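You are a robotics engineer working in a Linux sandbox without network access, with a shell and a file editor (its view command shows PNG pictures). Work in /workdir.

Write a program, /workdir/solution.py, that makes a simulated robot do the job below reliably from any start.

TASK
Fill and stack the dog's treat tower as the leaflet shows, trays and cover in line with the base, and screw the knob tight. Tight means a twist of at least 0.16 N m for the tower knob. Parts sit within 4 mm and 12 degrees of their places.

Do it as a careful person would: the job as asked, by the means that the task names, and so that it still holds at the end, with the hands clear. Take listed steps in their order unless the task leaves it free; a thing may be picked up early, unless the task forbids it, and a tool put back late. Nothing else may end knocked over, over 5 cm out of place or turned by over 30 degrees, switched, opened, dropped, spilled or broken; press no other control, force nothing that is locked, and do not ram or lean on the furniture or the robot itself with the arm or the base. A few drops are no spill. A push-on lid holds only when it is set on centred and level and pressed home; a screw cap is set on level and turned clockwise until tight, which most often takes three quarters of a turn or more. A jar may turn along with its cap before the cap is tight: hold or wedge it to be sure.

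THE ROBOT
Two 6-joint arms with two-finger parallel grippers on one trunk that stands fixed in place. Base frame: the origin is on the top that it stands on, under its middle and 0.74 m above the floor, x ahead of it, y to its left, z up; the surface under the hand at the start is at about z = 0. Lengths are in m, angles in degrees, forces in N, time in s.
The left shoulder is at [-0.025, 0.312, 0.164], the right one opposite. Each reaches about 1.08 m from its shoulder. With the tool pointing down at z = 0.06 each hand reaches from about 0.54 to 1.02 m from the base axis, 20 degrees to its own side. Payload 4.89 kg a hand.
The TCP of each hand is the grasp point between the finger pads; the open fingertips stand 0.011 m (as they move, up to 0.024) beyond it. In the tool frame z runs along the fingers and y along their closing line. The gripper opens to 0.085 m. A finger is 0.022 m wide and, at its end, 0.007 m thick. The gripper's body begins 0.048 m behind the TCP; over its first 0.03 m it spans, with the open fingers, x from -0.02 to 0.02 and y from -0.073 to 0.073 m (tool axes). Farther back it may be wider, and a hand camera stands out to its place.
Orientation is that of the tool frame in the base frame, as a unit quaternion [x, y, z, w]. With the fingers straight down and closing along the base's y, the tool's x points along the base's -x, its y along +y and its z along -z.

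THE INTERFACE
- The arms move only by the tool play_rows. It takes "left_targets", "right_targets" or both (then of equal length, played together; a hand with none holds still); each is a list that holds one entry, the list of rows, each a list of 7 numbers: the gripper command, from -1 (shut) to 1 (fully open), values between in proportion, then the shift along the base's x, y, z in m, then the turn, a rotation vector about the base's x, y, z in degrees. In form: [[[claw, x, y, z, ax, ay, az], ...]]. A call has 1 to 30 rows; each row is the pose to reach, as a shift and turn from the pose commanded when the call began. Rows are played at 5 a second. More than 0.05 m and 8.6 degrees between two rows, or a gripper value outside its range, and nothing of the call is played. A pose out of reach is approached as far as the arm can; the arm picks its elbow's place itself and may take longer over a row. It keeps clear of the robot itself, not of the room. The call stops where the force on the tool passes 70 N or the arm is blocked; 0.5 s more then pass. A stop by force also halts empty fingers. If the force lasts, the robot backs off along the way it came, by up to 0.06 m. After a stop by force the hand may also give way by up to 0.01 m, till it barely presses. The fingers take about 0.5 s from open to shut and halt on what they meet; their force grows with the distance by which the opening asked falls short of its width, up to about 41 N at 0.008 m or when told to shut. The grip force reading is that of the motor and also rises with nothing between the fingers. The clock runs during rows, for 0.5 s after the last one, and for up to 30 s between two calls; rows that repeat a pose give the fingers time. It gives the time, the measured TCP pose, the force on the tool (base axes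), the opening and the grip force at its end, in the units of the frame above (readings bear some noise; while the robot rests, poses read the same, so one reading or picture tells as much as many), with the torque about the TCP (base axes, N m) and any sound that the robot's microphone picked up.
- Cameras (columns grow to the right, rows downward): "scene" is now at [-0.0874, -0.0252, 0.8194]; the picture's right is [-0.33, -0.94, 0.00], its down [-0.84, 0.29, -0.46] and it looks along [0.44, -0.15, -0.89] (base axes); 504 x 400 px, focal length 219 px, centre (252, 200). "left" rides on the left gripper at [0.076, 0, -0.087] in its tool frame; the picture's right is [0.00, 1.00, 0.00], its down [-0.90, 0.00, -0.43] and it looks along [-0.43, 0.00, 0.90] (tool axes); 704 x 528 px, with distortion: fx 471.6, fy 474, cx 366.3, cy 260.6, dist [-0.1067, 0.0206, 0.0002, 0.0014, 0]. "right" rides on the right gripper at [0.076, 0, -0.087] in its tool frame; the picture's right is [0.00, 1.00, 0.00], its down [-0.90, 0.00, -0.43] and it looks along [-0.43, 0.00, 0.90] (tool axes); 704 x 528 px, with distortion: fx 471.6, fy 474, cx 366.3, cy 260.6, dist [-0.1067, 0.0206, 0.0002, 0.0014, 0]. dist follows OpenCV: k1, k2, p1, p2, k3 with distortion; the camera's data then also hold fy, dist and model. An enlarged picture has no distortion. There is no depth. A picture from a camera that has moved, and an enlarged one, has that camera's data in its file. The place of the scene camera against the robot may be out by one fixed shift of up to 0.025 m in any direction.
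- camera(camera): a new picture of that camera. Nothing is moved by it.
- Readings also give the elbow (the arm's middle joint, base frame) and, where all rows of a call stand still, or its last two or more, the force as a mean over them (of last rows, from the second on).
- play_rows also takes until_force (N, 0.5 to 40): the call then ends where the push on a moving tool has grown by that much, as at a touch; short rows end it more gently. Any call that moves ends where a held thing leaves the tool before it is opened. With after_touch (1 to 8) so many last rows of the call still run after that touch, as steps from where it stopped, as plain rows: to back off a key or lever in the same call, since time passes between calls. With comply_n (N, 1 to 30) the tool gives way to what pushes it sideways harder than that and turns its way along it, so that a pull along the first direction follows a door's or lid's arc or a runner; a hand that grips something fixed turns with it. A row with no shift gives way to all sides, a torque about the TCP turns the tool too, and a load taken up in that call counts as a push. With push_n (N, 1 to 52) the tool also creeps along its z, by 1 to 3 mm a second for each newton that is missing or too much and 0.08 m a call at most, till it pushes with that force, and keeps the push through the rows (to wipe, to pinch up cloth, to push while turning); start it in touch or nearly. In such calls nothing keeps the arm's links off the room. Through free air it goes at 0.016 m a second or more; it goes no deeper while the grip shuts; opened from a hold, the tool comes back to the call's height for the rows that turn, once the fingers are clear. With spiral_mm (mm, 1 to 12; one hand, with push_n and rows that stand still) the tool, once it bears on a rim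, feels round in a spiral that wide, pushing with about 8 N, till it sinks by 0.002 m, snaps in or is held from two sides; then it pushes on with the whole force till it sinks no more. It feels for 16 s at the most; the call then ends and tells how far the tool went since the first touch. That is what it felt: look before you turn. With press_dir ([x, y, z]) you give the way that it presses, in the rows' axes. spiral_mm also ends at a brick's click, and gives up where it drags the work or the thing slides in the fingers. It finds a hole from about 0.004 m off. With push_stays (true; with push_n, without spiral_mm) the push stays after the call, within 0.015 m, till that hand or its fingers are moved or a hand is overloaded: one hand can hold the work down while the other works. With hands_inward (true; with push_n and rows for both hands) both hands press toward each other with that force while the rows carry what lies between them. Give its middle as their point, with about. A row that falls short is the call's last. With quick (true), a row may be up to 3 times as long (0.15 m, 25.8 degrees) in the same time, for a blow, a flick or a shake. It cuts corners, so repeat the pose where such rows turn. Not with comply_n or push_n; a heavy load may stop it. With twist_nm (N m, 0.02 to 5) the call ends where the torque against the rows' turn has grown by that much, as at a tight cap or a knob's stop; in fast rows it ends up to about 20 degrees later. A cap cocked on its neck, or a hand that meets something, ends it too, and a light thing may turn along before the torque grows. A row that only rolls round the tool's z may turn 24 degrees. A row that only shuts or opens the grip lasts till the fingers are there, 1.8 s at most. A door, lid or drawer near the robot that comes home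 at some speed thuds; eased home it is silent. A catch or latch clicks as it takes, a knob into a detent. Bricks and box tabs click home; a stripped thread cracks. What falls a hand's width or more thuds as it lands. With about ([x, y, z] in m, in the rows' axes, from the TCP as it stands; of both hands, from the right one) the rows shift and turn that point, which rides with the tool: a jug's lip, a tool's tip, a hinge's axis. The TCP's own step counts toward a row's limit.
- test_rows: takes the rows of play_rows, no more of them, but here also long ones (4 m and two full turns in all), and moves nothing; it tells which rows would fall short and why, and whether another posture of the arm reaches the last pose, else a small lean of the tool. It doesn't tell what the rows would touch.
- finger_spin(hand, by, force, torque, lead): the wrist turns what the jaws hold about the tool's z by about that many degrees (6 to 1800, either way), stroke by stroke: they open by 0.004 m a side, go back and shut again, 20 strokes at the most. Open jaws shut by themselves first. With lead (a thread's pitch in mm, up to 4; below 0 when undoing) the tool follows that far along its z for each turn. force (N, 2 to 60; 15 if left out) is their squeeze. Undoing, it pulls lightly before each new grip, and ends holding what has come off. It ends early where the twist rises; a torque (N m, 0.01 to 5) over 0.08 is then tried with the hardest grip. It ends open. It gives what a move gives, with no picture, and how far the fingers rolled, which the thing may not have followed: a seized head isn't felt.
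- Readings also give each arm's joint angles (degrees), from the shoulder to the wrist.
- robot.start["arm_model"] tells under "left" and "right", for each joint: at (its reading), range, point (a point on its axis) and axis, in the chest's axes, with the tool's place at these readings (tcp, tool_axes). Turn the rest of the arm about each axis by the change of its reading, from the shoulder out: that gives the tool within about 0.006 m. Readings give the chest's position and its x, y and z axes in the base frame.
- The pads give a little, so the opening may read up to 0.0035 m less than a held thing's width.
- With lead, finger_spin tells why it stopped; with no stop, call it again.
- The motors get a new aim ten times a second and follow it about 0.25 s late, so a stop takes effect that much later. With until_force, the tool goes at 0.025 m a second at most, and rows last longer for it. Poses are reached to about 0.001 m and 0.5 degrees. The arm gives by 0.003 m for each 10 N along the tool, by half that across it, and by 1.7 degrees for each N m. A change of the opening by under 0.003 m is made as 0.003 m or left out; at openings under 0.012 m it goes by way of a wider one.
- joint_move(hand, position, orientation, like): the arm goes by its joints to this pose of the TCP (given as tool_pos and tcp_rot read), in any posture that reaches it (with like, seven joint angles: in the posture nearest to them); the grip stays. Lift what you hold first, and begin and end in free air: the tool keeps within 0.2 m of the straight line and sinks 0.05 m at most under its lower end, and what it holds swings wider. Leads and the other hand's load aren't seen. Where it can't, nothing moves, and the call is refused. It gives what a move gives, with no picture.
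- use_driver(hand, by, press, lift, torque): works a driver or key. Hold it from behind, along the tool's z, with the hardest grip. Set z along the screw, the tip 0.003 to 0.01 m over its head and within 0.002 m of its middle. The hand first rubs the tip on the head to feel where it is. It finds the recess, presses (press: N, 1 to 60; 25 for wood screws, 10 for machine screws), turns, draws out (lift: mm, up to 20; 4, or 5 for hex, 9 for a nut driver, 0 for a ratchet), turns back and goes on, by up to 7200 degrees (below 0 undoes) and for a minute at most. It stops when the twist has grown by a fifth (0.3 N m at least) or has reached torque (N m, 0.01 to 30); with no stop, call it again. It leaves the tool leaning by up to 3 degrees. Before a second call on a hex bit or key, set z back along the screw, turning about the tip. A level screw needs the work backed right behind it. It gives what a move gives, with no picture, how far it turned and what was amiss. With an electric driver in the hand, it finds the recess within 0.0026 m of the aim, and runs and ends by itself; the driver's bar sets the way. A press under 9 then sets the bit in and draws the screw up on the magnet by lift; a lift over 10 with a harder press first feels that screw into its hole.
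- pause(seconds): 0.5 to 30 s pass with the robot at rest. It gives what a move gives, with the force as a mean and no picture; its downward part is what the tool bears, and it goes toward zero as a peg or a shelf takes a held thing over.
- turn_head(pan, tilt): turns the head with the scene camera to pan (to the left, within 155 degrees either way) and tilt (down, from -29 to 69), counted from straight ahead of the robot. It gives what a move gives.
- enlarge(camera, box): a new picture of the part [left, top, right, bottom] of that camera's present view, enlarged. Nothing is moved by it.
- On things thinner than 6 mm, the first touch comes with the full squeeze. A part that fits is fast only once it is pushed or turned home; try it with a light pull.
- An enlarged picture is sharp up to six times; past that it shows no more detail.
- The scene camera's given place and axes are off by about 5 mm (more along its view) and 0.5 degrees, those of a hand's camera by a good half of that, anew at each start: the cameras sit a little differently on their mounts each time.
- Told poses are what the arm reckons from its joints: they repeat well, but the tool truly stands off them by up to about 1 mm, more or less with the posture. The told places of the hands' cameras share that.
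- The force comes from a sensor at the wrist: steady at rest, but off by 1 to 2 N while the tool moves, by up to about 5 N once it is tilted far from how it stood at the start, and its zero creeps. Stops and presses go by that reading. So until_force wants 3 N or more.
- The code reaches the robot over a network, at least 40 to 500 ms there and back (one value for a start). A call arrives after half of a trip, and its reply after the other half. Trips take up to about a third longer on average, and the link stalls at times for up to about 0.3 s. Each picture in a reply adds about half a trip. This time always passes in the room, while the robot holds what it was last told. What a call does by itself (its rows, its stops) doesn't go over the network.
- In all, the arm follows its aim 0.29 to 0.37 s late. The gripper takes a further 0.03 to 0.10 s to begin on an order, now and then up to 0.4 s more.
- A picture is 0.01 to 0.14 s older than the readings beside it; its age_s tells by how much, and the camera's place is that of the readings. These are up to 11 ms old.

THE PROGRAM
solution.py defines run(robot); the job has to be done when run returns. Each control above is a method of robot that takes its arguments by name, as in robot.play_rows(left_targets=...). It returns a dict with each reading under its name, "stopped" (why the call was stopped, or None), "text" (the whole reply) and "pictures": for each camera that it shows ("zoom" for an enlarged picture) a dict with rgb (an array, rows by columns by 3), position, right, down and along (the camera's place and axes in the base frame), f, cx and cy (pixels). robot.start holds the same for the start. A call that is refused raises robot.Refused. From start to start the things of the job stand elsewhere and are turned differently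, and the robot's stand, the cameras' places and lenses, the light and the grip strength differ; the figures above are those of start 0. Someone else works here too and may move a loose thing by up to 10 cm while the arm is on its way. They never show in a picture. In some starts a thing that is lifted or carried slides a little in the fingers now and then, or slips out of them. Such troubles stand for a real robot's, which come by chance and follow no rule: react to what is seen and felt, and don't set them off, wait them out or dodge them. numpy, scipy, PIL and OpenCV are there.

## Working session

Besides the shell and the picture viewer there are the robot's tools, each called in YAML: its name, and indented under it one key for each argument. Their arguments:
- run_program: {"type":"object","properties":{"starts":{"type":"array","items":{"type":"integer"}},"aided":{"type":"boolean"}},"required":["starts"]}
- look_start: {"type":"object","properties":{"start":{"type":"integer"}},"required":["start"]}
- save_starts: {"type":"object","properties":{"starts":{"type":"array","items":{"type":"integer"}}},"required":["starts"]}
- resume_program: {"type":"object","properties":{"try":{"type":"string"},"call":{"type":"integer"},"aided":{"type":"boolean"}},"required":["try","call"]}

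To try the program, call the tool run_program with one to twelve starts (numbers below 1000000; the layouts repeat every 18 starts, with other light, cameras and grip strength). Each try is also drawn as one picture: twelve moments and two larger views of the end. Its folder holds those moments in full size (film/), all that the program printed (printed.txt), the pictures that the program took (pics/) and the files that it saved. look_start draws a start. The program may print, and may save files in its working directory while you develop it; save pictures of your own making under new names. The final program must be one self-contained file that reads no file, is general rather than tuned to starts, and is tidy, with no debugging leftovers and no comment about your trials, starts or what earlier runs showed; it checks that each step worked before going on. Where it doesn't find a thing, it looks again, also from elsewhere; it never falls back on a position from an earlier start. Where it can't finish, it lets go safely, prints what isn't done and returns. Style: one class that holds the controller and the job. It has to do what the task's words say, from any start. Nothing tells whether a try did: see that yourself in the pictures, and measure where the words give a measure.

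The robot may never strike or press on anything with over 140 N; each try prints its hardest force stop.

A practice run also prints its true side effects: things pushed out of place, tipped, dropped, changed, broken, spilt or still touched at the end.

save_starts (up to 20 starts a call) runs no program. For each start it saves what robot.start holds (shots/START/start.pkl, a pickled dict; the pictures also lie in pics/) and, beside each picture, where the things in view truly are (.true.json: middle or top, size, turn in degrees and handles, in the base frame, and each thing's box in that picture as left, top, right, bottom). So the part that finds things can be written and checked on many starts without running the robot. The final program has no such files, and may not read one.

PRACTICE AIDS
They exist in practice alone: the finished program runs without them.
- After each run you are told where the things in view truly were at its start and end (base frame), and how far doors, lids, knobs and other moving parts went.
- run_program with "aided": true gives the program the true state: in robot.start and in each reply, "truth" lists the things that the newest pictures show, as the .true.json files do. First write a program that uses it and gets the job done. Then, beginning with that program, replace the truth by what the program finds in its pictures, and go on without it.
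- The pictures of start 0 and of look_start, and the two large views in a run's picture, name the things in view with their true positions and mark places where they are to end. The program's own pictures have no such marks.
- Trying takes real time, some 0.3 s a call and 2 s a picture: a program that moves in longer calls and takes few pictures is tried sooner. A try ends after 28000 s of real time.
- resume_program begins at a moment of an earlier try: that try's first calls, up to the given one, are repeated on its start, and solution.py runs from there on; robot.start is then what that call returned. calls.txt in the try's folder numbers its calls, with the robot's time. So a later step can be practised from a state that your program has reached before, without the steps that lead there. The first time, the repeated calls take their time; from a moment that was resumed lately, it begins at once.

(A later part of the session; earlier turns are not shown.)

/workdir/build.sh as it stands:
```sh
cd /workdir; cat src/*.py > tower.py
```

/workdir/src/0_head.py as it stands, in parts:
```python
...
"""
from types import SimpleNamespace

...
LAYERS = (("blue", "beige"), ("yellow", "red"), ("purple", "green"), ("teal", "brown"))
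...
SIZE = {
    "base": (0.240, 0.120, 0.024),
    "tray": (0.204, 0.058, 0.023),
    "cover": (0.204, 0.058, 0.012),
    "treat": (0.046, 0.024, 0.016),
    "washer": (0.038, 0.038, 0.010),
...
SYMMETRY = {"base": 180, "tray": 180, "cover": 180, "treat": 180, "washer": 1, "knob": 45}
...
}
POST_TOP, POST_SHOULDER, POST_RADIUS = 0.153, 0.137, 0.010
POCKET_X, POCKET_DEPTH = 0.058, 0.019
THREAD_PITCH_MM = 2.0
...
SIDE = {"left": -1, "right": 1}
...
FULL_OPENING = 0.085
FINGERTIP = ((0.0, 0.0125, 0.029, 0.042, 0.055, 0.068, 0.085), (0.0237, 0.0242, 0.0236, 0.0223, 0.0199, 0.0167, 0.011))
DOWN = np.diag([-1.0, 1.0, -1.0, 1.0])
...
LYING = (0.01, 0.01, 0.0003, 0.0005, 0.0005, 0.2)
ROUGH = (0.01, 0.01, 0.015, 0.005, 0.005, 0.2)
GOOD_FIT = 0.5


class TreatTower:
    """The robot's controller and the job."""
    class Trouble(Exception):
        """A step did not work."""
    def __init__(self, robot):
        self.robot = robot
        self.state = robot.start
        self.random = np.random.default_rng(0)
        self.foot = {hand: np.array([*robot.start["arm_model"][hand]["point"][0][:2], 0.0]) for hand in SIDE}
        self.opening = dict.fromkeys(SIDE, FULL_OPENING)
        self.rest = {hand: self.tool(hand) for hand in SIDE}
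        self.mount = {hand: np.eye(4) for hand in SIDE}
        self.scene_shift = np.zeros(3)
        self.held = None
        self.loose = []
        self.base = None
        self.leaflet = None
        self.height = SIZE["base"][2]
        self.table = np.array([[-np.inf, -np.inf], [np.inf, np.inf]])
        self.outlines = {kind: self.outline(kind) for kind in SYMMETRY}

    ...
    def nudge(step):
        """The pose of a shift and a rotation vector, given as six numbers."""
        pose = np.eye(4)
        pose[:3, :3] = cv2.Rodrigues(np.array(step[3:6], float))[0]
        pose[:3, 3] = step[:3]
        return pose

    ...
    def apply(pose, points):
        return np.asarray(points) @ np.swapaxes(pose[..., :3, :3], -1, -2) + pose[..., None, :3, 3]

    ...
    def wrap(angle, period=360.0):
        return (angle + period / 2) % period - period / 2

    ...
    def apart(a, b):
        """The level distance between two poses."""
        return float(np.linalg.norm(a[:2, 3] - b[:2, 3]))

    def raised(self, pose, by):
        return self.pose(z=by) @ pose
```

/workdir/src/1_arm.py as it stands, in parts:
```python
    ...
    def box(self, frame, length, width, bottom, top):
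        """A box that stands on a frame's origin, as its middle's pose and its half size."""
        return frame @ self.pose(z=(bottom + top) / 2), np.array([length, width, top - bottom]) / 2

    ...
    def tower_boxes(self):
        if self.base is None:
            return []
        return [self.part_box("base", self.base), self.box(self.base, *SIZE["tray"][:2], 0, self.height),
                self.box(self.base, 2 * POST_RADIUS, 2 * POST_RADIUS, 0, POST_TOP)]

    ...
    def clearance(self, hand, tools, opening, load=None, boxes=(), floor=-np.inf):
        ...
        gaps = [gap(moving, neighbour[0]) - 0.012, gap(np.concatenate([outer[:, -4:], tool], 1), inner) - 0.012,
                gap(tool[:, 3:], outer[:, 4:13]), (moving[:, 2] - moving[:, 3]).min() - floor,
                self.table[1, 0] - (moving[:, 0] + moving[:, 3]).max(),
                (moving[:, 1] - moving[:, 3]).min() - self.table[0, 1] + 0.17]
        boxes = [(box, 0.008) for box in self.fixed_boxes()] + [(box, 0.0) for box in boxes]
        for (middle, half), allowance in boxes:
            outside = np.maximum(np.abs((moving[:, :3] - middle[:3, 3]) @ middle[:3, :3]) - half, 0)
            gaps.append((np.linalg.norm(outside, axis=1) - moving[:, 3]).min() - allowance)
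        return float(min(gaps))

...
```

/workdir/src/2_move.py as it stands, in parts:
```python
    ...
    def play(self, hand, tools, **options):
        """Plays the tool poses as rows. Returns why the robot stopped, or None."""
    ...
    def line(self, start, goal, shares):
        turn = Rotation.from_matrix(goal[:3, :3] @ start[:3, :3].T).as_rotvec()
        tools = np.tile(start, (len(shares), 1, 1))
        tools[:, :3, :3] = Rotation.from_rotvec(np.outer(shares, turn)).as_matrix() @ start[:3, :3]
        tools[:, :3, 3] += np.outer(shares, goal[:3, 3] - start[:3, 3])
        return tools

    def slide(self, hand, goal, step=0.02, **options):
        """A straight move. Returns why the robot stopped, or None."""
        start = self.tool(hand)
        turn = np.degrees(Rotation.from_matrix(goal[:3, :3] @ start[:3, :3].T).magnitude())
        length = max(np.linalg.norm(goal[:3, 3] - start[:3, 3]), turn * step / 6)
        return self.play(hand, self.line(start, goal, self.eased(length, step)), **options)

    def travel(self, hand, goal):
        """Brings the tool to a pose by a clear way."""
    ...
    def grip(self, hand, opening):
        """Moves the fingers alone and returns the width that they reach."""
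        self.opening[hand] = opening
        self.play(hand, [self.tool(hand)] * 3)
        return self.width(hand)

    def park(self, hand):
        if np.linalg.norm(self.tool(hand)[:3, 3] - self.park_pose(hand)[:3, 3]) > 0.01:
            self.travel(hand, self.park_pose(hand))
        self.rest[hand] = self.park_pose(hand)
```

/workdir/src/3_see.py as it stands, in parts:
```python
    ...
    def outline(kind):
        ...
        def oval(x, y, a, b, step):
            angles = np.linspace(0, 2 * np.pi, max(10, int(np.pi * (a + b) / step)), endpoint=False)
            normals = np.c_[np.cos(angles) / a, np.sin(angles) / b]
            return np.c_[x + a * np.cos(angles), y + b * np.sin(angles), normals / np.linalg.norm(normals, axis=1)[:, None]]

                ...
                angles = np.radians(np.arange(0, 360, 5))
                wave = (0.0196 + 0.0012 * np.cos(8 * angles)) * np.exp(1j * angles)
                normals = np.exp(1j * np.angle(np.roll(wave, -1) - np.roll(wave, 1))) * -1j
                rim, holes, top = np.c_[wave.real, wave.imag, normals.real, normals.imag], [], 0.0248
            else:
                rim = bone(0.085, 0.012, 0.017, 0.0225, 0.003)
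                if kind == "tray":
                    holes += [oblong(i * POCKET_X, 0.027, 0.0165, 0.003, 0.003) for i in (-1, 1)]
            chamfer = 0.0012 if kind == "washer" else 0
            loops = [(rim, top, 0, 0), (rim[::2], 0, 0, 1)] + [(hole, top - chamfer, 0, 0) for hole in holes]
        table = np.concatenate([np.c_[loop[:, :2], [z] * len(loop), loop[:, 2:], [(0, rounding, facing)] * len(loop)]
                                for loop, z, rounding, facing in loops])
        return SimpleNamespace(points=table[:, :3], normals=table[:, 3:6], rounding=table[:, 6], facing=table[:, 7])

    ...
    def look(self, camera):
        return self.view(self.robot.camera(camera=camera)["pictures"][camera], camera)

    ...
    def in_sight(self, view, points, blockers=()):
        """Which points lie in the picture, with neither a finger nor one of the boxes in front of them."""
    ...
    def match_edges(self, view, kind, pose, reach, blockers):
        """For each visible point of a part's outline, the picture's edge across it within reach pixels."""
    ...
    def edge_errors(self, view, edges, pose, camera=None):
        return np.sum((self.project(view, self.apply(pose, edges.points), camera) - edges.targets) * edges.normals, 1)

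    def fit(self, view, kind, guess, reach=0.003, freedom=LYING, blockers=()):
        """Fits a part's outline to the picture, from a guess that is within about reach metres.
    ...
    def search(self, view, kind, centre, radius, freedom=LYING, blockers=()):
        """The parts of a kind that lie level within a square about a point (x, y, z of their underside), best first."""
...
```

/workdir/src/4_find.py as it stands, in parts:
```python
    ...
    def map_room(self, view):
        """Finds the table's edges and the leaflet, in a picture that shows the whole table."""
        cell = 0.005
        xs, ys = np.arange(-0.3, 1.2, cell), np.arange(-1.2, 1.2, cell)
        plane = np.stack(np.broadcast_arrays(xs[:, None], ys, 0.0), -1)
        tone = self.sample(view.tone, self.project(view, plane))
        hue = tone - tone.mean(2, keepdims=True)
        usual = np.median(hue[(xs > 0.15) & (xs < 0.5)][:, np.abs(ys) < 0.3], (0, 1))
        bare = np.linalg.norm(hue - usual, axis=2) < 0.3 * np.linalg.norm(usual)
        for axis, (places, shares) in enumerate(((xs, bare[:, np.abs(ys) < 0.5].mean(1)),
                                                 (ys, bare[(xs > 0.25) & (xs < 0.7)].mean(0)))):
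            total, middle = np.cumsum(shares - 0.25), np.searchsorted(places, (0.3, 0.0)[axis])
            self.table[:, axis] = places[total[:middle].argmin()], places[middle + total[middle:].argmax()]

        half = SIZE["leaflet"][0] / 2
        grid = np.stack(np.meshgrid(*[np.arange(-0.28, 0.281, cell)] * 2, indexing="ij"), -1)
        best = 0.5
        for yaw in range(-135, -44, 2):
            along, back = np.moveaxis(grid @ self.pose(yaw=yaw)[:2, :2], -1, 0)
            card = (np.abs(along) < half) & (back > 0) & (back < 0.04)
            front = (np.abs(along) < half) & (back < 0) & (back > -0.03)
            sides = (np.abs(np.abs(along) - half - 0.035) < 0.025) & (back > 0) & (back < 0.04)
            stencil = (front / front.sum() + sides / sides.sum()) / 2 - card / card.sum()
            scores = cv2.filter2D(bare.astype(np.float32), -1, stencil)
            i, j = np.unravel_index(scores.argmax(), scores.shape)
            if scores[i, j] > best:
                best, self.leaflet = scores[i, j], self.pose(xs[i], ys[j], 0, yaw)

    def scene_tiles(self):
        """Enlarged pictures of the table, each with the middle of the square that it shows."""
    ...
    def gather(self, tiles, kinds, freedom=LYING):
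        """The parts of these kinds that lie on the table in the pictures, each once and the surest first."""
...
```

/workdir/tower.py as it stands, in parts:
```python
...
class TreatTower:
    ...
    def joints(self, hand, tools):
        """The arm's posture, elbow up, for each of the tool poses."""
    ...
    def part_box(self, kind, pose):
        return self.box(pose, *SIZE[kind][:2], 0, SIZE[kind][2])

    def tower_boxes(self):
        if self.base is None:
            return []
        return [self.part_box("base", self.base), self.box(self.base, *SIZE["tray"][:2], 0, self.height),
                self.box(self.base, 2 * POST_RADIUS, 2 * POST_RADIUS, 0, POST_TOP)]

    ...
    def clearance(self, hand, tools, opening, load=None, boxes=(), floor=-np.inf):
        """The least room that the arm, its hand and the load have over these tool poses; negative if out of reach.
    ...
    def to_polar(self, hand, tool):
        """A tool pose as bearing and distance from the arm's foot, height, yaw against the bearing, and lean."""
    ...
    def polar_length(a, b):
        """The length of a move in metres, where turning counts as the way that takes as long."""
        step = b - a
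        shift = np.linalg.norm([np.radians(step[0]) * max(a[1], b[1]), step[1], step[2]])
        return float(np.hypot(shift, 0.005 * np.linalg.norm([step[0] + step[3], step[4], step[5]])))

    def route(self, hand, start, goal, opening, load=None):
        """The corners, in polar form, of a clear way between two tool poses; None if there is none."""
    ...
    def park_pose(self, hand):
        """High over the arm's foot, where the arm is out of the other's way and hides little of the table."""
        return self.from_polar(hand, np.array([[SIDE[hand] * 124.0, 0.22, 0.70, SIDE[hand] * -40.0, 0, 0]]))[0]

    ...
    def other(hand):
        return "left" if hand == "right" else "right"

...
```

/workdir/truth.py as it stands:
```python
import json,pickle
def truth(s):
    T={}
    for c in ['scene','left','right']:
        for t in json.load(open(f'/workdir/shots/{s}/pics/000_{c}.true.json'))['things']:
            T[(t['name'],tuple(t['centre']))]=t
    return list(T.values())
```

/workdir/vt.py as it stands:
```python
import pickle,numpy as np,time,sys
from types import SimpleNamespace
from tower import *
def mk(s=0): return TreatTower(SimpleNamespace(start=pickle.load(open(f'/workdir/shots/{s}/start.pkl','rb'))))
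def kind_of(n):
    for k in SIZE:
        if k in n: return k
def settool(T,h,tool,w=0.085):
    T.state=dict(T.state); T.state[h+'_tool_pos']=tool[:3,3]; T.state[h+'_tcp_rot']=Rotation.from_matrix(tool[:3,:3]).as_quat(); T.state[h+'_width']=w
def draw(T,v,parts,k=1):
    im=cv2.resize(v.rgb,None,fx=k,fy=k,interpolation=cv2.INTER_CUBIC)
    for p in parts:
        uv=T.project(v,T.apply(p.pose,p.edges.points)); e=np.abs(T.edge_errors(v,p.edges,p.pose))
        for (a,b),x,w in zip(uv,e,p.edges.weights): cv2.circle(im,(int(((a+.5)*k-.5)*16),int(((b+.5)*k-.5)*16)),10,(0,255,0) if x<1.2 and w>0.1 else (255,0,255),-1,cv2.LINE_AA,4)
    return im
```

View /workdir/pics/a.png

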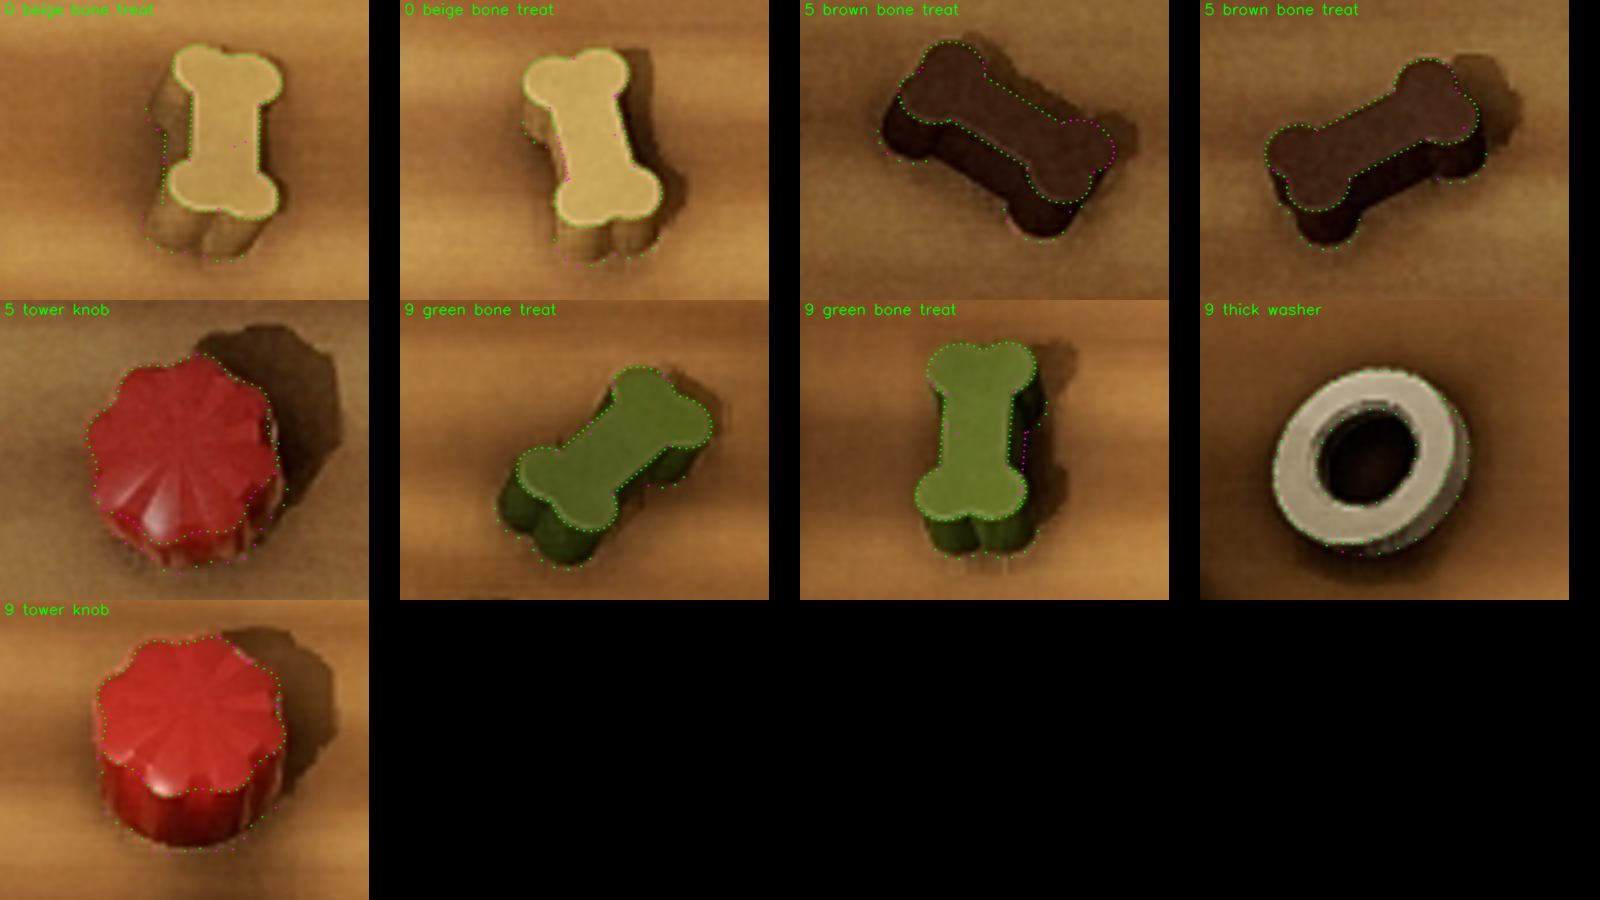

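```bash
cd /workdir && python3 - <<'E'
s=open('src/0_head.py').read()
s=s.replace("GOOD_FIT = 0.5\n","""IN_HAND = (0.006, 0.0007, 0.004, 0.01, 0.1, 0.02)
GOOD_FIT = 0.58
""")
s=s.replace('''POST_TOP, POST_SHOULDER''','''# Where a part is gripped: its width there, and the height of the fingertips over its underside.
GRIP = {"tray": (0.045, 0.005), "cover": (0.045, 0.002), "treat": (0.020, 0.009), "washer": (0.038, 0.0018),
        "knob": (0.042, 0.007)}
POST_TOP, POST_SHOULDER''')
s=s.replace('''        self.held = None
''','''        self.hand = "right"
        self.held = None
''')
open('src/0_head.py','w').write(s)
s=open('src/3_see.py').read()
s=s.replace('''            chamfer = 0.0012 if kind == "washer" else 0
            loops = [(rim, top, 0, 0), (rim[::2], 0, 0, 1)] +''','''            foot = oval(0, 0, 0.017, 0.017, 0.003) if kind == "knob" else rim[::2]
            chamfer = 0.0012 if kind == "washer" else 0
            loops = [(rim, top, 0, 0), (foot, 0, 0, 1)] +''')
open('src/3_see.py','w').write(s)
s=open('src/4_find.py').read()
s=s.replace("0.3 * np.linalg.norm(usual)\n","0.3 * np.linalg.norm(usual)\n        bare &= self.in_sight(view, plane)\n")
s+='''    def survey(self):
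        """Finds the base and the loose parts with the scene camera."""
        tiles = self.scene_tiles()
        for base in self.gather(tiles, ["base"])[:1]:
            if self.apart(base.pose, self.base) > 0.015:
                self.base = self.like(base, self.base)
        self.loose = self.gather(tiles, GRIP)

    def like(self, part, pose):
        """Of the poses in which a part looks the same, the one that is turned most like the given one."""
        turn = self.yaw(pose) - self.yaw(part.pose)
        return part.pose @ self.pose(yaw=turn - self.wrap(turn, SYMMETRY[part.kind]))

    def spot(self, view, kind, colour, pose, radius, blockers=(), freedom=LYING):
        """The pose of the part of that kind and colour that lies nearest to a pose, and at its height; or None."""
        parts = self.search(view, kind, pose[:3, 3], radius, freedom, blockers)
        near = self.fit(view, kind, pose, 0.003, freedom, blockers)
        if near is not None and near.score > GOOD_FIT:
            near.colour = self.colour(view, near)
            parts.append(near)
        parts = [part for part in parts if part.colour == colour]
        if not parts:
            return None
        return self.like(max(parts, key=lambda part: part.score - 3 * self.apart(part.pose, pose)), pose)

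    def calibrate(self, hand):
        """Finds how a hand's camera sits on its mount, from pictures of the base from all round."""
        self.use(hand)
        facing = self.joints(hand, (self.raised(self.base, 0.2) @ DOWN)[None]).heading[0]
        stands = ((0.0, 0, 0.22), (0.0, 25, 0.21), (-0.09, -10, 0.12))
        sights = []
        for index, yaw in enumerate(np.linspace(-140, 140, 8)):
            back, lean, height = stands[index % 3]
            tool = self.pose(*self.base[:3, 3], facing + yaw) @ self.pose(x=back, pitch=lean) @ self.pose(z=height) @ DOWN
            if self.clearance(hand, tool[None], FULL_OPENING, boxes=self.tower_boxes()) < 0.015:
                continue
            self.travel(hand, tool)
            view = self.look(hand)
            base = self.spot(view, "base", "grey", self.base, 0.12, self.tower_boxes()[2:], ROUGH)
            if base is None:
                raise self.Trouble("the base is not where it was seen")
            self.base = self.pose(*base[:2, 3], 0, self.yaw(base))
            sights.append((view, self.match_edges(view, "base", base, 2.5, self.tower_boxes()[2:])))

        def errors(x):
            base = self.base @ self.nudge([x[6], x[7], 0, 0, 0, x[8]])
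            return np.concatenate([self.edge_errors(view, edges, base, view.told @ self.nudge(x)) * edges.weights * edges.main
                                   for view, edges in sights] + [x[:3] / 0.002, x[3:6] / 0.0035])

        result = least_squares(errors, np.zeros(9), loss="soft_l1", f_scale=0.4, x_scale=0.001)
        self.note("calib", hand, len(sights), result.x[:3] * 1e3, np.degrees(result.x[3:6]), np.percentile(np.abs(result.fun), 80))
        if len(sights) < 4 or np.percentile(np.abs(result.fun), 80) > 1.0:
            raise self.Trouble(f"the {hand} camera's pictures of the base don't agree")
        self.mount[hand] = self.nudge(result.x)
        self.base = self.base @ self.nudge([*result.x[6:8], 0, 0, 0, result.x[8]])

    def get_bearings(self):
        """Finds the base and the parts, and takes the error out of all three cameras."""
        self.park_both()
        self.base = None
        tiles = self.scene_tiles()
        parts = self.gather(tiles, ("base", "tray", "cover"), ROUGH)
        bases = [part for part in parts if part.kind == "base"]
        if not bases:
            raise self.Trouble("the base is not in sight")
        level = np.median([part.pose[2, 3] for part in parts])
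        eye = tiles[0][0].pose[:3, 3]
        place = eye + (bases[0].pose[:3, 3] - eye) * (eye[2] - level) / (eye[2] - bases[0].pose[2, 3])
        self.base = self.pose(*place[:2], 0, self.yaw(bases[0].pose))
        for hand in SIDE:
            self.calibrate(hand)
        if np.linalg.norm(self.base[:3, 3] - place) > 0.045:
            raise self.Trouble("the base has been moved")
        self.scene_shift += self.base[:3, 3] - place
        self.note("scene", self.scene_shift * 1e3)
        self.park_both()
        self.survey()

'''
open('src/4_find.py','w').write(s)
s=open('src/2_move.py').read()
s=s.replace('''        self.rest[hand] = self.park_pose(hand)
''','''        self.rest[hand] = self.park_pose(hand)

    def park_both(self):
        for hand in (self.hand, self.other(self.hand)):
            self.park(hand)

    def use(self, hand):
        """Gets the other arm out of a hand's way."""
        self.park(self.other(hand))
        self.hand = hand

    def lower(self, hand, goal, force, gently=0.005):
        """Goes straight to a pose, the last stretch slowly, and ends at a touch. Returns the way that is left."""
        start = self.tool(hand)
        length = np.linalg.norm(goal[:3, 3] - start[:3, 3])
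        left = np.r_[np.arange(0, gently, 0.001), np.arange(gently, length, 0.0035)]
        stopped = self.play(hand, self.line(start, goal, 1 - left[left < length][::-1] / length), until_force=force)
        self.note("lower", stopped, (self.tool(hand)[:3, 3] - goal[:3, 3]) * 1e3, self.state[f"{hand}_contact_force"])
        return self.tool(hand)[2, 3] - goal[2, 3]
''')
open('src/2_move.py','w').write(s)
E
cat > src/5_handle.py <<'E'
    # ---------------------------------------------------------------- handling parts

    def grasp(self, kind, offset, lean):
        """The tool's pose in a part's frame, when it grips that far along the part and leans along it."""
        width, height = GRIP[kind]
        corner = 0.011 * abs(np.sin(np.radians(lean)))
        height = max(height - corner / 3, 0.002) + corner
        return self.pose(x=offset, z=height, pitch=lean) @ self.pose(z=np.interp(width, *FINGERTIP)) @ DOWN

    def rises(self, tool, heights):
        return np.array([self.raised(tool, height) for height in heights])

    def plans(self, part, target):
        """The ways to take a part to its place, best first: by which hand, how gripped, and which way round."""
        kind = part.kind
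        width = GRIP[kind][0]
        turns = [self.pose(yaw=yaw) for yaw in range(0, 360, max(SYMMETRY[kind], 30))]
        offsets = (0, -POCKET_X, POCKET_X) if SIZE[kind][0] > 0.1 else (0,)
        leans = (0,) if kind == "knob" else (0, -8, -16, -24, -32, 8, 16, 24, 32)
        around = [self.part_box(other.kind, other.pose) for other in self.loose
                  if other is not part and self.apart(other.pose, part.pose) < 0.3]
        post = self.tower_boxes()[2:]
        around += post if part.pose[2, 3] > 0.01 else self.tower_boxes()
        plans = []
        for hand, offset, lean in product(SIDE, offsets, leans):
            grasp = self.grasp(kind, offset, lean)
            load = SimpleNamespace(kind=kind, pose=np.linalg.inv(grasp))
            takes, puts = [], []
            for turn in turns:
                tools = self.rises(target @ turn @ grasp, np.linspace(0, POST_TOP + 0.02 - target[2, 3], 5))
                room = self.clearance(hand, tools, width + 0.01, boxes=post)
                if room > 0.004:
                    puts.append((min(room, 0.016), target @ turn, self.to_polar(hand, tools[-1])))
            for turn, gap in product(turns if puts else (), (0.024, 0.014)):
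                tools = self.rises(part.pose @ turn @ grasp, (0, 0.025, 0.05))
                room = min(self.clearance(hand, tools, width + gap, boxes=around), self.clearance(hand, tools, width, load) + 0.01)
                if room > 0:
                    takes.append((min(room, 0.02) + gap / 2, part.pose @ turn, self.to_polar(hand, tools[-1]), width + gap))
            for take, put in product(takes, puts):
                merit = (100 * (take[0] + put[0]) - 0.02 * abs(lean) - 4 * abs(offset) - 2 * offset
                         - 0.3 * self.polar_length(take[2], put[2]) - 0.2 * (hand != self.hand) - 0.5 * take[2][1])
                plans.append(SimpleNamespace(merit=merit, hand=hand, grasp=grasp, load=load, opening=take[3],
                                             source=take[1], target=put[1], info=(hand, offset, lean, take[0] - (take[3] - width) / 2, put[0])))
        return sorted(plans, key=lambda plan: -plan.merit)

    def choose(self, part, target):
        """The best plan for which there is a clear way from the part to the tower."""
        for plan in self.plans(part, target)[:12]:
            over = self.raised(plan.target, POST_TOP + 0.018 - target[2, 3]) @ plan.grasp
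            if self.route(plan.hand, self.raised(plan.source, 0.045) @ plan.grasp, over, plan.opening, plan.load):
                self.note("plan", part.colour, part.kind, plan.info)
                return plan
        raise self.Trouble(f"no hand can take the {part.colour} {part.kind} to its place")

    def take(self, part, plan):
        """Looks at a part from ever nearer, and grips it."""
        hand, kind = plan.hand, part.kind
        width, tips = GRIP[kind]
        self.use(hand)
        self.opening[hand] = plan.opening
        hover = max(self.rises(plan.source @ plan.grasp, (0.05, 0.08, 0.11)), key=lambda tool: tool[2, 3] * (
            self.clearance(hand, tool[None], FULL_OPENING, boxes=self.tower_boxes()) > 0.01 or -1))
        self.travel(hand, hover)
        pose, heights = plan.source, [SIZE[kind][2] - tips + 0.012, 0.0]
        for attempt in range(6):
            seen = self.spot(self.look(hand), kind, part.colour, pose, 0.03, self.tower_boxes()[2:])
            if seen is None or self.apart(seen, plan.source) > 0.025 or abs(self.wrap(self.yaw(seen) - self.yaw(plan.source))) > 15:
                raise self.Trouble(f"the {part.colour} {kind} is not where it was seen")
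            self.note("seen", (np.linalg.inv(pose) @ seen)[:3, 3] * 1e3, self.yaw(np.linalg.inv(pose) @ seen), part=(kind, seen))
            steady = self.apart(seen, pose) < 0.003
            if not heights:
                break
            if attempt and not steady:
                heights.insert(0, SIZE[kind][2] - tips + 0.012)
            pose, height = seen, heights.pop(0)
            if height:
                self.slide(hand, self.raised(pose @ plan.grasp, height))
            elif self.lower(hand, pose @ plan.grasp, 6, 0.002) > 0.002:
                raise self.Trouble(f"the fingers met something at the {part.colour} {kind}")
        if heights or not steady:
            raise self.Trouble(f"the {part.colour} {kind} has shifted")
        closed = self.grip(hand, width - 0.011)
        self.note("grip", closed * 1e3, self.state[f"{hand}_gripper_force"])
        if not -0.006 < closed - width < 0.005:
            raise self.Trouble(f"the fingers missed the {part.colour} {kind}")
        self.held = SimpleNamespace(kind=kind, colour=part.colour, pose=plan.load.pose, source=pose, width=closed)

    def check_hold(self, view):
        """Measures how the held part sits in the fingers."""
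        held, tool = self.held, self.tool(self.hand)
        fits = [self.fit(view, held.kind, tool @ held.pose @ self.pose(x=x, z=z), 0.004, IN_HAND)
                for x, z in ((0, 0), (0, -0.005), (0.006, 0), (-0.006, 0))]
        best = max((fit for fit in fits if fit is not None), key=lambda fit: fit.score, default=None)
        if abs(self.width(self.hand) - held.width) > 0.005 or best is None or best.score < 0.45:
            raise self.Trouble(f"the {held.colour} {held.kind} has slipped")
        change = np.linalg.inv(tool @ held.pose) @ best.pose
        self.note("hold", round(best.score, 2), change[:3, 3] * 1e3, Rotation.from_matrix(change[:3, :3]).as_rotvec(degrees=True), part=(held.kind, best.pose))
        held.pose = np.linalg.inv(tool) @ best.pose

    def load_boxes(self):
        return [self.part_box(self.held.kind, self.tool(self.hand) @ self.held.pose)] if self.held else []

    def sight_base(self, view, over):
        """Goes from near a pose over the tower to where the camera sees most of the base, and measures the base."""
        hand, outline = self.hand, self.outlines["base"]

        def merit(tool):
            if self.clearance(hand, tool[None], self.width(hand), self.held, self.tower_boxes()) < 0.012:
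                return -1
            relative = self.tool(hand) @ np.linalg.inv(tool)
            blockers = [(relative @ middle, half) for middle, half in self.tower_boxes()[1:]] + self.load_boxes()
            seen = self.in_sight(view, self.apply(relative @ self.base, outline.points), blockers)
            return seen[outline.facing < 0].mean() + seen[outline.facing == 0].mean() - self.apart(tool, over)

        shifts = product(np.arange(-0.15, 0.16, 0.05), repeat=2)
        self.travel(hand, max((self.pose(x, y, 0.01) @ over for x, y in shifts), key=merit))
        view = self.look(hand)
        base = self.spot(view, "base", "grey", self.base, 0.03, self.tower_boxes()[1:] + self.load_boxes())
        if base is None or self.apart(base, self.base) > 0.02:
            raise self.Trouble("the tower is not where it was seen")
        self.note("base", (np.linalg.inv(self.base) @ base)[:3, 3] * 1e3, self.yaw(np.linalg.inv(self.base) @ base), part=("base", base))
        self.base = self.pose(*base[:2, 3], 0, self.yaw(base))
        return view

    def carry(self, plan):
        """Lifts the held part and brings it over its place. Returns the place, as newly measured."""
        hand, place = self.hand, np.linalg.inv(self.base) @ plan.target

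        def over():
            return self.raised(self.base @ place, POST_TOP + 0.015 - place[2, 3]) @ np.linalg.inv(self.held.pose)

        if self.slide(hand, self.raised(self.tool(hand), 0.045), 0.012):
            raise self.Trouble(f"the {self.held.colour} {self.held.kind} didn't come up")
        view = self.look(hand)
        self.check_hold(view)
        self.sight_base(view, over())
        self.travel(hand, over())
        self.check_hold(self.look(hand))
        self.slide(hand, over())
        return self.base @ place

    def let_go(self, by=0.014):
        """Opens the fingers and lifts them clear of the post."""
        hand = self.hand
        self.grip(hand, min(self.width(hand) + by, FULL_OPENING))
        self.held = None
        self.slide(hand, self.raised(self.tool(hand), max(POST_TOP + 0.055 - self.tool(hand)[2, 3], 0.03)))

    def thread(self, place):
        """Lowers the held part over the post and on to the stack."""
        held = self.held
        if self.lower(self.hand, self.raised(place, -0.002) @ np.linalg.inv(held.pose), 8, 0.006) > 0.0045:
            raise self.Trouble(f"the {held.colour} {held.kind} didn't go down the post")

    def drop_in(self, place, tray):
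        """Lowers the held treat into its pocket, as far as the fingers go."""
        hand, held = self.hand, self.held
        pocket = np.linalg.inv(self.pose(*self.base[:2, 3], tray.place[2, 3], self.yaw(self.base))) @ place
        self.slide(hand, self.raised(place, POCKET_DEPTH + 0.012) @ np.linalg.inv(held.pose))
        view = self.look(hand)
        self.check_hold(view)
        seen = self.fit(view, "tray", self.base @ tray.place, 0.003, LYING, self.tower_boxes()[2:] + self.load_boxes())
        if seen is None or seen.score < GOOD_FIT:
            raise self.Trouble("the tray is not where it was put")
        self.note("tray", round(seen.score, 2), (np.linalg.inv(self.base @ tray.place) @ seen.pose)[:3, 3] * 1e3, part=("tray", seen.pose))
        tool = seen.pose @ pocket @ np.linalg.inv(held.pose)
        tips = self.apply(tool, [(x, 0, np.interp(held.width, *FINGERTIP)) for x in (-0.011, 0.011)])
        tool = self.raised(tool, max(self.height + 0.0007 - tips[:, 2].min(), 0))
        self.slide(hand, self.raised(tool, self.tool(hand)[2, 3] - tool[2, 3]))
        if self.lower(hand, tool, 4, 0.003) > 0.003:
            raise self.Trouble(f"the {held.colour} treat didn't go into its pocket")

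E
cat > src/6_job.py <<'E'
    # ---------------------------------------------------------------- the job

    def steps(self):
        """The leaflet's steps, each with the part's place in the base's frame."""
        steps, z = [], SIZE["base"][2]

        def stack(kind, colour):
            nonlocal z
            steps.append(SimpleNamespace(kind=kind, colour=colour, place=self.pose(z=z)))
            z += SIZE[kind][2]
            return steps[-1]

        for tray_colour, treat_colour in LAYERS:
            tray = stack("tray", tray_colour)
            steps += [SimpleNamespace(kind="treat", colour=treat_colour, place=self.pose(x, 0, z - POCKET_DEPTH), tray=tray)
                      for x in (-POCKET_X, POCKET_X)]
        for kind, colour in (("cover", "orange"), ("washer", "white"), ("knob", "red")):
            stack(kind, colour)
        return steps

    def find(self, step):
        parts = [part for part in self.loose if (part.kind, part.colour) == (step.kind, step.colour)]
        if not parts:
            raise self.Trouble(f"the {step.colour} {step.kind} is not in sight")
        return parts[0]

    def inspect(self, step):
        seen = self.spot(self.look(self.hand), step.kind, step.colour, self.base @ step.place, 0.01, self.tower_boxes()[2:],
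                         (0.01, 0.01, 0.002, 0.001, 0.001, 0.2))
        if seen is None:
            raise self.Trouble(f"the {step.colour} {step.kind} is not in its place")
        error = np.linalg.inv(self.base @ step.place) @ seen
        self.note("placed", error[:3, 3] * 1e3, self.yaw(error), part=(step.kind, seen))

    def do(self, step):
        part = self.find(step)
        plan = self.choose(part, self.base @ step.place)
        self.take(part, plan)
        self.loose = [other for other in self.loose if other is not part]
        place = self.carry(plan)
        if step.kind == "knob":
            return self.screw(place)
        if step.kind == "treat":
            self.drop_in(place, step.tray)
        else:
            self.thread(place)
            self.height = step.place[2, 3] + SIZE[step.kind][2]
        self.let_go()
        self.inspect(step)

    def screw(self, place):
        hand = self.hand
        self.lower(hand, self.raised(place, 0.004) @ np.linalg.inv(self.held.pose), 4, 0.014)
        for _ in range(4):
            self.state = self.robot.finger_spin(hand=hand, by=1800, force=20, torque=0.25, lead=THREAD_PITCH_MM)
            self.note("spin", self.state["text"])
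            if self.state["stopped"]:
                break
        self.let_go()
        self.look(hand)

    def note(self, *words, part=None):
        pass

    def run(self):
        for hand in SIDE:
            self.slide(hand, self.raised(self.tool(hand), max(0.45 - self.tool(hand)[2, 3], 0)), 0.04)
            self.rest[hand] = self.tool(hand)
        self.get_bearings()
        for step in self.steps():
            self.do(step)
        self.park_both()


def run(robot):
    TreatTower(robot).run()
E
sed -i 's/^from types import SimpleNamespace/from itertools import product\nfrom types import SimpleNamespace/' src/0_head.py
sh build.sh
cat > p1.py <<'E'
from vt import *
from truth import truth
import sys
for s in map(int,sys.argv[1:]):
    T=mk(s); TR=truth(s)
    for h in SIDE: T.rest[h]=T.park_pose(h)
    T.loose=[]
    for t in TR:
        k=kind_of(t['name']); P=T.pose(*t['centre'][:2],0,t['yaw'])
        if k=='base': T.base=P
        elif k=='leaflet': T.leaflet=P@T.pose(y=-0.075)
        elif k: T.loose.append(SimpleNamespace(kind=k,colour={'washer':'white','knob':'red'}.get(k,t['name'].split()[0]),pose=P))
    out=[]; t0=time.time()
    if T.base is None: print(s,'no base'); continue
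    for st in T.steps():
        try: part=T.find(st)
        except T.Trouble: out.append('?'); part=None
        if part:
            try:
                p=T.choose(part,T.base@st.place); T.hand=p.hand; i=p.info
                out.append(f"{i[0][0]}{i[1]*1e3:.0f}/{i[2]}:{i[3]*1e3:.0f},{i[4]*1e3:.0f}")
            except T.Trouble as e: out.append(f'FAIL {part.colour} {part.kind} {part.pose[:2,3]} {len(T.plans(part,T.base@st.place))}')
            T.loose=[q for q in T.loose if q is not part]
        if st.kind!='treat': T.height=st.place[2,3]+SIZE[st.kind][2]
    print(s,' '.join(out),'%.0fs'%(time.time()-t0))
E
python3 p1.py $(seq 0 17)
```

```text
0 l-58/-16:20,16 l0/-24:20,16 l0/-16:20,16 l-58/-16:20,16 l0/8:20,16 r0/8:20,16 ? r0/0:20,16 r0/0:20,16 l-58/0:20,16 l0/0:20,16 l0/0:20,16 l-58/0:20,16 l0/0:20,7 l0/0:20,13 4s
1 r-58/-16:19,16 r0/24:14,15 r0/32:20,16 l-58/-16:20,16 r0/8:20,16 r0/8:20,16 r-58/-16:20,16 r0/0:20,16 ? r-58/0:20,16 r0/0:20,16 r0/0:20,16 l-58/0:20,16 l0/0:20,7 l0/0:20,13 5s
2 r-58/-16:20,16 r0/-16:20,16 r0/-16:20,16 l0/32:20,10 r0/8:15,16 r0/8:20,16 r-58/-8:18,16 r0/-16:20,16 r0/0:20,16 r-58/0:20,16 r0/0:20,16 r0/0:20,16 r-58/0:20,16 r0/0:20,7 r0/0:20,13 5s
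3 r-58/-16:20,16 r0/24:20,15 ? r-58/-16:20,16 r0/8:20,16 r0/8:20,16 ? r0/0:20,16 r0/-8:20,16 r-58/0:20,16 r0/0:20,16 r0/0:20,16 r-58/0:20,16 r0/0:20,7 r0/0:20,13 5s
4 r-58/-16:20,16 r0/-16:20,16 r0/-16:7,16 r58/16:20,15 r0/8:20,16 r0/8:20,16 r-58/-8:20,16 r0/0:20,16 r0/0:19,16 r-58/0:20,16 r0/0:20,16 r0/0:20,16 l-58/0:20,16 l0/0:20,7 l0/0:20,13 5s
5 r-58/-16:20,16 r0/-16:20,16 r0/-16:20,16 r-58/-16:20,16 r0/8:20,16 r0/8:7,16 r-58/-8:20,16 FAIL green treat [ 0.049 -0.103] 0 l0/24:19,16 l-58/-8:20,16 l0/0:20,16 l0/0:20,16 l-58/0:20,16 l0/0:20,7 l0/0:20,13 5s
6 r-58/-16:20,16 FAIL beige treat [ 0.454 -0.466] 0 r0/24:12,15 r-58/-16:20,16 r0/8:20,16 r0/16:20,16 r-58/-8:20,16 r0/0:20,16 r0/16:20,16 r-58/0:20,16 r0/0:20,16 r0/0:20,16 r-58/0:20,16 r0/0:20,7 r0/0:20,13 5s
7 r-58/-16:20,16 r0/-16:14,16 r0/24:20,15 r-58/-16:20,16 r0/8:20,16 r0/8:20,16 r-58/-8:20,16 r0/0:7,16 r0/0:20,16 l-58/0:20,16 l0/0:20,16 l0/0:19,16 l-58/0:20,16 l0/0:20,7 l0/0:20,13 5s
8 r-58/-16:20,16 r0/-16:5,16 r0/-16:10,16 r58/16:20,15 r0/8:20,16 r0/8:11,16 ? r0/0:20,16 r0/0:20,16 r-58/0:20,16 r0/0:20,16 ? r-58/0:20,16 r0/8:19,8 r0/0:20,13 4s
9 r-58/-16:20,16 r0/-16:11,16 r0/-16:19,16 r-58/-16:14,16 l0/8:20,16 ? l-58/-8:20,16 r0/0:20,16 r0/0:18,16 r-58/0:20,16 r0/0:10,16 r0/0:20,16 l-58/0:20,16 l0/-32:19,8 l0/0:20,13 4s
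10 r-58/-16:20,16 r0/-16:20,16 ? r58/16:20,15 r0/8:20,16 r0/8:20,16 l-58/-8:20,16 r0/0:20,16 r0/0:20,16 r-58/0:20,16 r0/0:20,16 r0/0:20,16 r-58/0:20,16 r0/0:20,7 l0/0:20,13 5s
11 r-58/-16:20,16 r0/-16:20,16 FAIL beige treat [0.441 0.249] 0 r-58/-16:20,16 r0/8:20,16 r0/8:20,16 r-58/-8:20,16 l0/0:20,16 l0/-8:10,16 l-58/0:20,16 r0/0:20,16 r0/0:20,16 l-58/0:20,16 l0/0:20,7 l0/0:20,13 5s
12 r-58/-16:20,16 r0/24:20,15 r0/-16:20,16 r-58/-16:19,16 r0/8:20,16 l0/8:20,16 l-58/-8:20,16 l0/0:20,16 l0/0:20,16 l-58/0:20,16 l0/0:20,16 l0/0:20,16 l-58/0:20,16 l0/0:20,7 l0/0:20,13 4s
13 r-58/-16:20,16 r0/-16:20,16 r0/-16:20,16 l-58/-16:20,16 l0/8:20,16 r0/8:20,16 r58/0:18,16 r0/0:17,16 r0/0:20,16 l-58/0:20,16 r0/0:20,16 r0/0:20,16 r-58/0:20,16 r0/0:20,7 l0/0:20,13 5s
14 r-58/-16:20,16 r0/24:10,15 r0/-16:14,16 r-58/-16:20,16 r0/8:20,16 r0/8:20,16 r-58/-16:20,16 r0/0:20,16 ? r-58/0:20,16 r0/0:20,16 r0/0:20,16 r-58/0:20,16 r0/0:20,7 r0/0:20,13 5s
15 r-58/-16:20,16 r0/-16:20,16 FAIL beige treat [0.403 0.025] 0 r-58/-16:20,16 r0/8:20,16 r0/8:20,16 r58/16:20,16 r0/0:20,16 r0/0:20,16 r-58/0:20,16 r0/-16:20,16 r0/0:20,16 r-58/0:20,16 r0/0:20,7 r0/0:20,13 5s
16 r-58/-32:20,16 r0/-16:20,16 r0/-16:20,16 r-58/-16:20,16 r0/8:20,16 r0/8:20,16 r58/8:20,16 r0/0:20,16 r0/0:8,16 l-58/0:20,16 r0/0:20,16 r0/0:20,16 r-58/0:20,16 r0/0:20,7 r0/0:20,13 6s
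17 r-58/-16:10,16 r0/32:12,16 r0/-16:14,16 r-58/-16:20,16 r0/8:20,16 r0/-16:20,16 r58/0:20,16 r0/0:20,16 r0/0:20,16 l-58/0:20,16 l0/0:20,16 l0/0:18,16 l-58/0:20,16 l0/0:20,7 l0/0:20,13 6s
```

```bash
cd /workdir && python3 - <<'E'
s=open('src/1_arm.py').read()
s=s.replace('''self.box(self.base, 2 * POST_RADIUS, 2 * POST_RADIUS, 0, POST_TOP)]''','''self.box(self.base, 0.020, 0.020, 0, POST_SHOULDER), self.box(self.base, 0.012, 0.012, 0, POST_TOP)]''')
s=s.replace("        return float(min(gaps))","        self.gaps = np.array(gaps)\n        return float(min(gaps))")
open('src/1_arm.py','w').write(s)
s=open('src/0_head.py').read()
s=s.replace("POST_TOP, POST_SHOULDER, POST_RADIUS = 0.153, 0.137, 0.010","POST_TOP, POST_SHOULDER = 0.153, 0.138")
open('src/0_head.py','w').write(s)
s=open('src/5_handle.py').read()
s=s.replace('''                tools = self.rises(target @ turn @ grasp, np.linspace(0, POST_TOP + 0.02 - target[2, 3], 5))
''','''                tools = self.rises(target @ turn @ grasp, np.linspace(drop, POST_TOP + 0.02 - target[2, 3], 5))
''')
s=s.replace('''        plans = []
        for hand, offset''','''        drop = POCKET_DEPTH - GRIP[kind][1] if kind == "treat" else 0
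        plans = []
        for hand, offset''')
open('src/5_handle.py','w').write(s)
E
sh build.sh; python3 p1.py 5 6 11 15; cat > p2.py <<'E'
from vt import *
from truth import truth
np.set_printoptions(precision=0,suppress=True,linewidth=170)
def world(s):
    T=mk(s)
    for h in SIDE: T.rest[h]=T.park_pose(h)
    for t in truth(s):
        k=kind_of(t['name']); P=T.pose(*t['centre'][:2],0,t['yaw'])
        if k=='base': T.base=P
        elif k=='leaflet': T.leaflet=P@T.pose(y=-0.075)
        elif k: T.loose.append(SimpleNamespace(kind=k,colour={'washer':'white','knob':'red'}.get(k,t['name'].split()[0]),pose=P))
    return T
if __name__=='__main__':
  for s,x in ((6,-1),(11,1),(15,1)):
    T=world(s); print(s,T.base[:2,3]*1e3,T.yaw(T.base))
    for h in SIDE:
        for turn in (0,180):
            for lean in (0,-8,-16,16,24):
                g=T.raised(T.base@T.pose(x*0.058,0,0.028,turn)@T.grasp('treat',0,lean),0.01)
                c=T.clearance(h,g[None],0.03,boxes=T.tower_boxes()[2:])
                if T.gaps[-2:].min()>-0.004: print('  ',h,turn,lean,'%.0f'%(c*1e3),np.minimum(T.gaps*1e3,99) if c>-1 else T.joints(h,g[None]).roll)
  T=world(5); p=[p for p in T.loose if abs(p.pose[0,3]-0.049)<0.002][0]; print(T.yaw(p.pose))
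  for h in SIDE:
    for turn in (0,180):
        for lean in (0,-16,-32,16,32):
            g=p.pose@T.pose(yaw=turn)@T.grasp('treat',0,lean); c=T.clearance(h,g[None],0.034)
            print('  ',h,turn,lean,'%.0f'%(c*1e3),np.minimum(T.gaps*1e3,99) if c>-1 else T.joints(h,g[None]).roll)
E
python3 p2.py
```

```text
5 r-58/-16:20,16 r0/-16:20,16 r0/-16:20,16 r-58/-16:20,16 r0/0:20,16 r0/0:6,16 r-58/-8:20,16 FAIL green treat [ 0.049 -0.103] 0 l0/24:19,16 l-58/-8:20,16 l0/0:20,16 l0/0:20,16 l-58/0:20,16 l0/0:20,11 l0/0:20,16 6s
6 r-58/-16:20,16 r0/-8:20,9 r0/24:12,16 r-58/-16:20,16 r0/0:20,16 r0/16:20,16 r-58/-8:20,16 r0/0:20,16 r0/16:20,16 r-58/0:20,16 r0/0:20,16 r0/0:20,16 r-58/0:20,16 r0/0:20,11 r0/0:20,16 6s
11 r-58/-16:20,16 r0/-16:20,16 r0/-8:19,9 r-58/-16:20,16 r0/0:20,16 r0/0:20,16 r-58/-8:20,16 l0/0:20,16 l0/-8:10,16 l-58/0:20,16 r0/0:20,16 r0/0:20,16 l-58/0:20,16 l0/0:20,11 l0/0:20,16 5s
15 r-58/-16:20,16 r0/-16:20,16 r0/-8:20,8 r-58/-16:20,16 r0/0:20,16 r0/0:20,16 r58/16:20,16 r0/0:20,16 r0/0:20,16 r-58/0:20,16 r0/-16:20,16 r0/0:20,16 r-58/0:20,16 r0/0:20,11 r0/0:20,16 6s
6 [209.   4.] 10.999999999999998
   left 0 -8 9 [99. 99. 87. 99. 99. 99. 15. 21. 99. 15.  9.]
   left 0 -16 2 [99. 99. 78. 99. 99. 99.  2.  5. 99. 29. 25.]
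   left 180 0 1 [99. 99. 96. 99. 99. 99. 33. 76. 99. 10.  1.]
   left 180 -8 7 [99. 99. 99. 99. 99. 99. 48. 93. 99.  7.  7.]
   left 180 16 8 [99. 99. 78. 99. 99. 99.  8. 29. 99. 27. 12.]
   left 180 24 -2 [99. 99. 68. 99. 99. 99. -2.  1. 99. 37. 26.]
   right 0 -8 9 [99. 99. 89. 99. 99. 99. 15. 21. 99. 15.  9.]
   right 0 -16 2 [99. 99. 81. 99. 99. 99.  2.  5. 99. 29. 25.]
   right 180 0 1 [99. 99. 96. 99. 99. 99. 33. 76. 99. 10.  1.]
   right 180 -8 7 [99. 99. 99. 99. 99. 99. 48. 93. 99.  7.  7.]
   right 180 16 8 [99. 99. 81. 99. 99. 99.  8. 41. 99. 27. 12.]
   right 180 24 -2 [99. 99. 72. 99. 99. 99. -2. 15. 99. 37. 26.]
11 [185. 103.] -180.0
   left 0 0 1 [99. 84. 96. 99. 99. 99. 30. 83. 99. 10.  1.]
   left 0 -8 7 [99. 97. 99. 99. 99. 99. 37. 94. 99.  7.  7.]
   left 0 16 9 [99. 68. 79. 99. 99. 99.  9. 58. 99. 27. 12.]
   left 0 24 -0 [99. 64. 70. 99. 99. 99. -0. 35. 99. 37. 26.]
   left 180 -8 9 [99. 75. 88. 99. 99. 99. 20. 52. 99. 15.  9.]
   left 180 -16 9 [99. 68. 79. 99. 99. 99.  9. 49. 99. 29. 25.]
   right 0 0 1 [99. 99. 96. 99. 99. 99. 30. 54. 99. 10.  1.]
   right 0 -8 7 [99. 99. 99. 99. 99. 99. 37. 84. 99.  7.  7.]
   right 0 16 -5 [99. 99. 78. 99. 99. 99.  9. -5. 99. 27. 12.]
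   right 0 24 -34 [ 99.  99.  69.  99.  99.  99.  -0. -34.  99.  37.  26.]
   right 180 -8 9 [99. 99. 87. 99. 99. 99. 20. 24. 99. 15.  9.]
   right 180 -16 -5 [99. 99. 78. 99. 99. 99.  9. -5. 99. 29. 25.]
15 [199.  11.] 177.0
   left 0 0 1 [99. 99. 96. 99. 99. 99. 27. 65. 99. 10.  1.]
   left 0 -8 7 [99. 99. 99. 99. 99. 99. 40. 82. 99.  7.  7.]
   left 0 16 8 [99. 99. 79. 99. 99. 99.  8. 31. 99. 27. 12.]
   left 0 24 -2 [99. 99. 70. 99. 99. 99. -2.  3. 99. 37. 26.]
   left 180 -8 8 [99. 99. 88. 99. 99. 99. 15.  8. 99. 15.  9.]
   left 180 -16 -8 [99. 99. 79. 99. 99. 99.  2. -8. 99. 29. 25.]
   right 0 0 1 [99. 99. 96. 99. 99. 99. 27. 65. 99. 10.  1.]
   right 0 -8 7 [99. 99. 99. 99. 99. 99. 40. 82. 99.  7.  7.]
   right 0 16 8 [99. 99. 79. 99. 99. 99.  8. 21. 99. 27. 12.]
   right 0 24 -7 [99. 99. 69. 99. 99. 99. -2. -7. 99. 37. 26.]
   right 180 -8 8 [99. 99. 88. 99. 99. 99. 15.  8. 99. 15.  9.]
   right 180 -16 -8 [99. 99. 79. 99. 99. 99.  2. -8. 99. 29. 25.]
-164.0
   left 0 0 -24 [ 99.  99.  96.  99.  99.  99. -24. -14.  99.]
   left 0 -16 -30 [ 99.  99.  99.  99.  99.  99. -30.  18.  99.]
   left 0 -32 -22 [ 99.  99.  99.  99.  99.  99. -22.  30.  99.]
   left 0 16 -55 [ 99.  99.  78.  99.  99.  99. -17. -55.  99.]
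   left 0 32 -43 [ 99.  99.  45.  99.  99.  99. -10. -43.  99.]
   left 180 0 -24 [ 99.  99.  96.  99.  99.  99. -24. -14.  99.]
   left 180 -16 -55 [ 99.  99.  78.  99.  99.  99. -17. -55.  99.]
   left 180 -32 -43 [ 99.  99.  61.  99.  99.  99. -10. -43.  99.]
   left 180 16 -30 [ 99.  99.  99.  99.  99.  99. -30.  18.  99.]
   left 180 32 -22 [ 99.  99.  99.  99.  99.  99. -22.  30.  99.]
   right 0 0 -24 [ 99.  60.  96.  99.  99.  99. -24.   6.  99.]
   right 0 -16 -30 [ 99.  89.  99.  99.  99.  99. -30.  18.  99.]
   right 0 -32 -22 [ 99.  99.  99.  99.  99.  99. -22.  30.  99.]
   right 0 16 -17 [ 99.  44.  80.  99.  99.  99. -17.   8.  99.]
   right 0 32 -10 [ 99.  42.  60.  99.  99.  99. -10.  15.  99.]
   right 180 0 -24 [ 99.  60.  96.  99.  99.  99. -24.   6.  99.]
   right 180 -16 -17 [ 99.  44.  80.  99.  99.  99. -17.   8.  99.]
   right 180 -32 -10 [ 99.  42.  60.  99.  99.  99. -10.  15.  99.]
   right 180 16 -30 [ 99.  89.  99.  99.  99.  99. -30.  18.  99.]
   right 180 32 -22 [ 99.  99.  99.  99.  99.  99. -22.  30.  99.]
```

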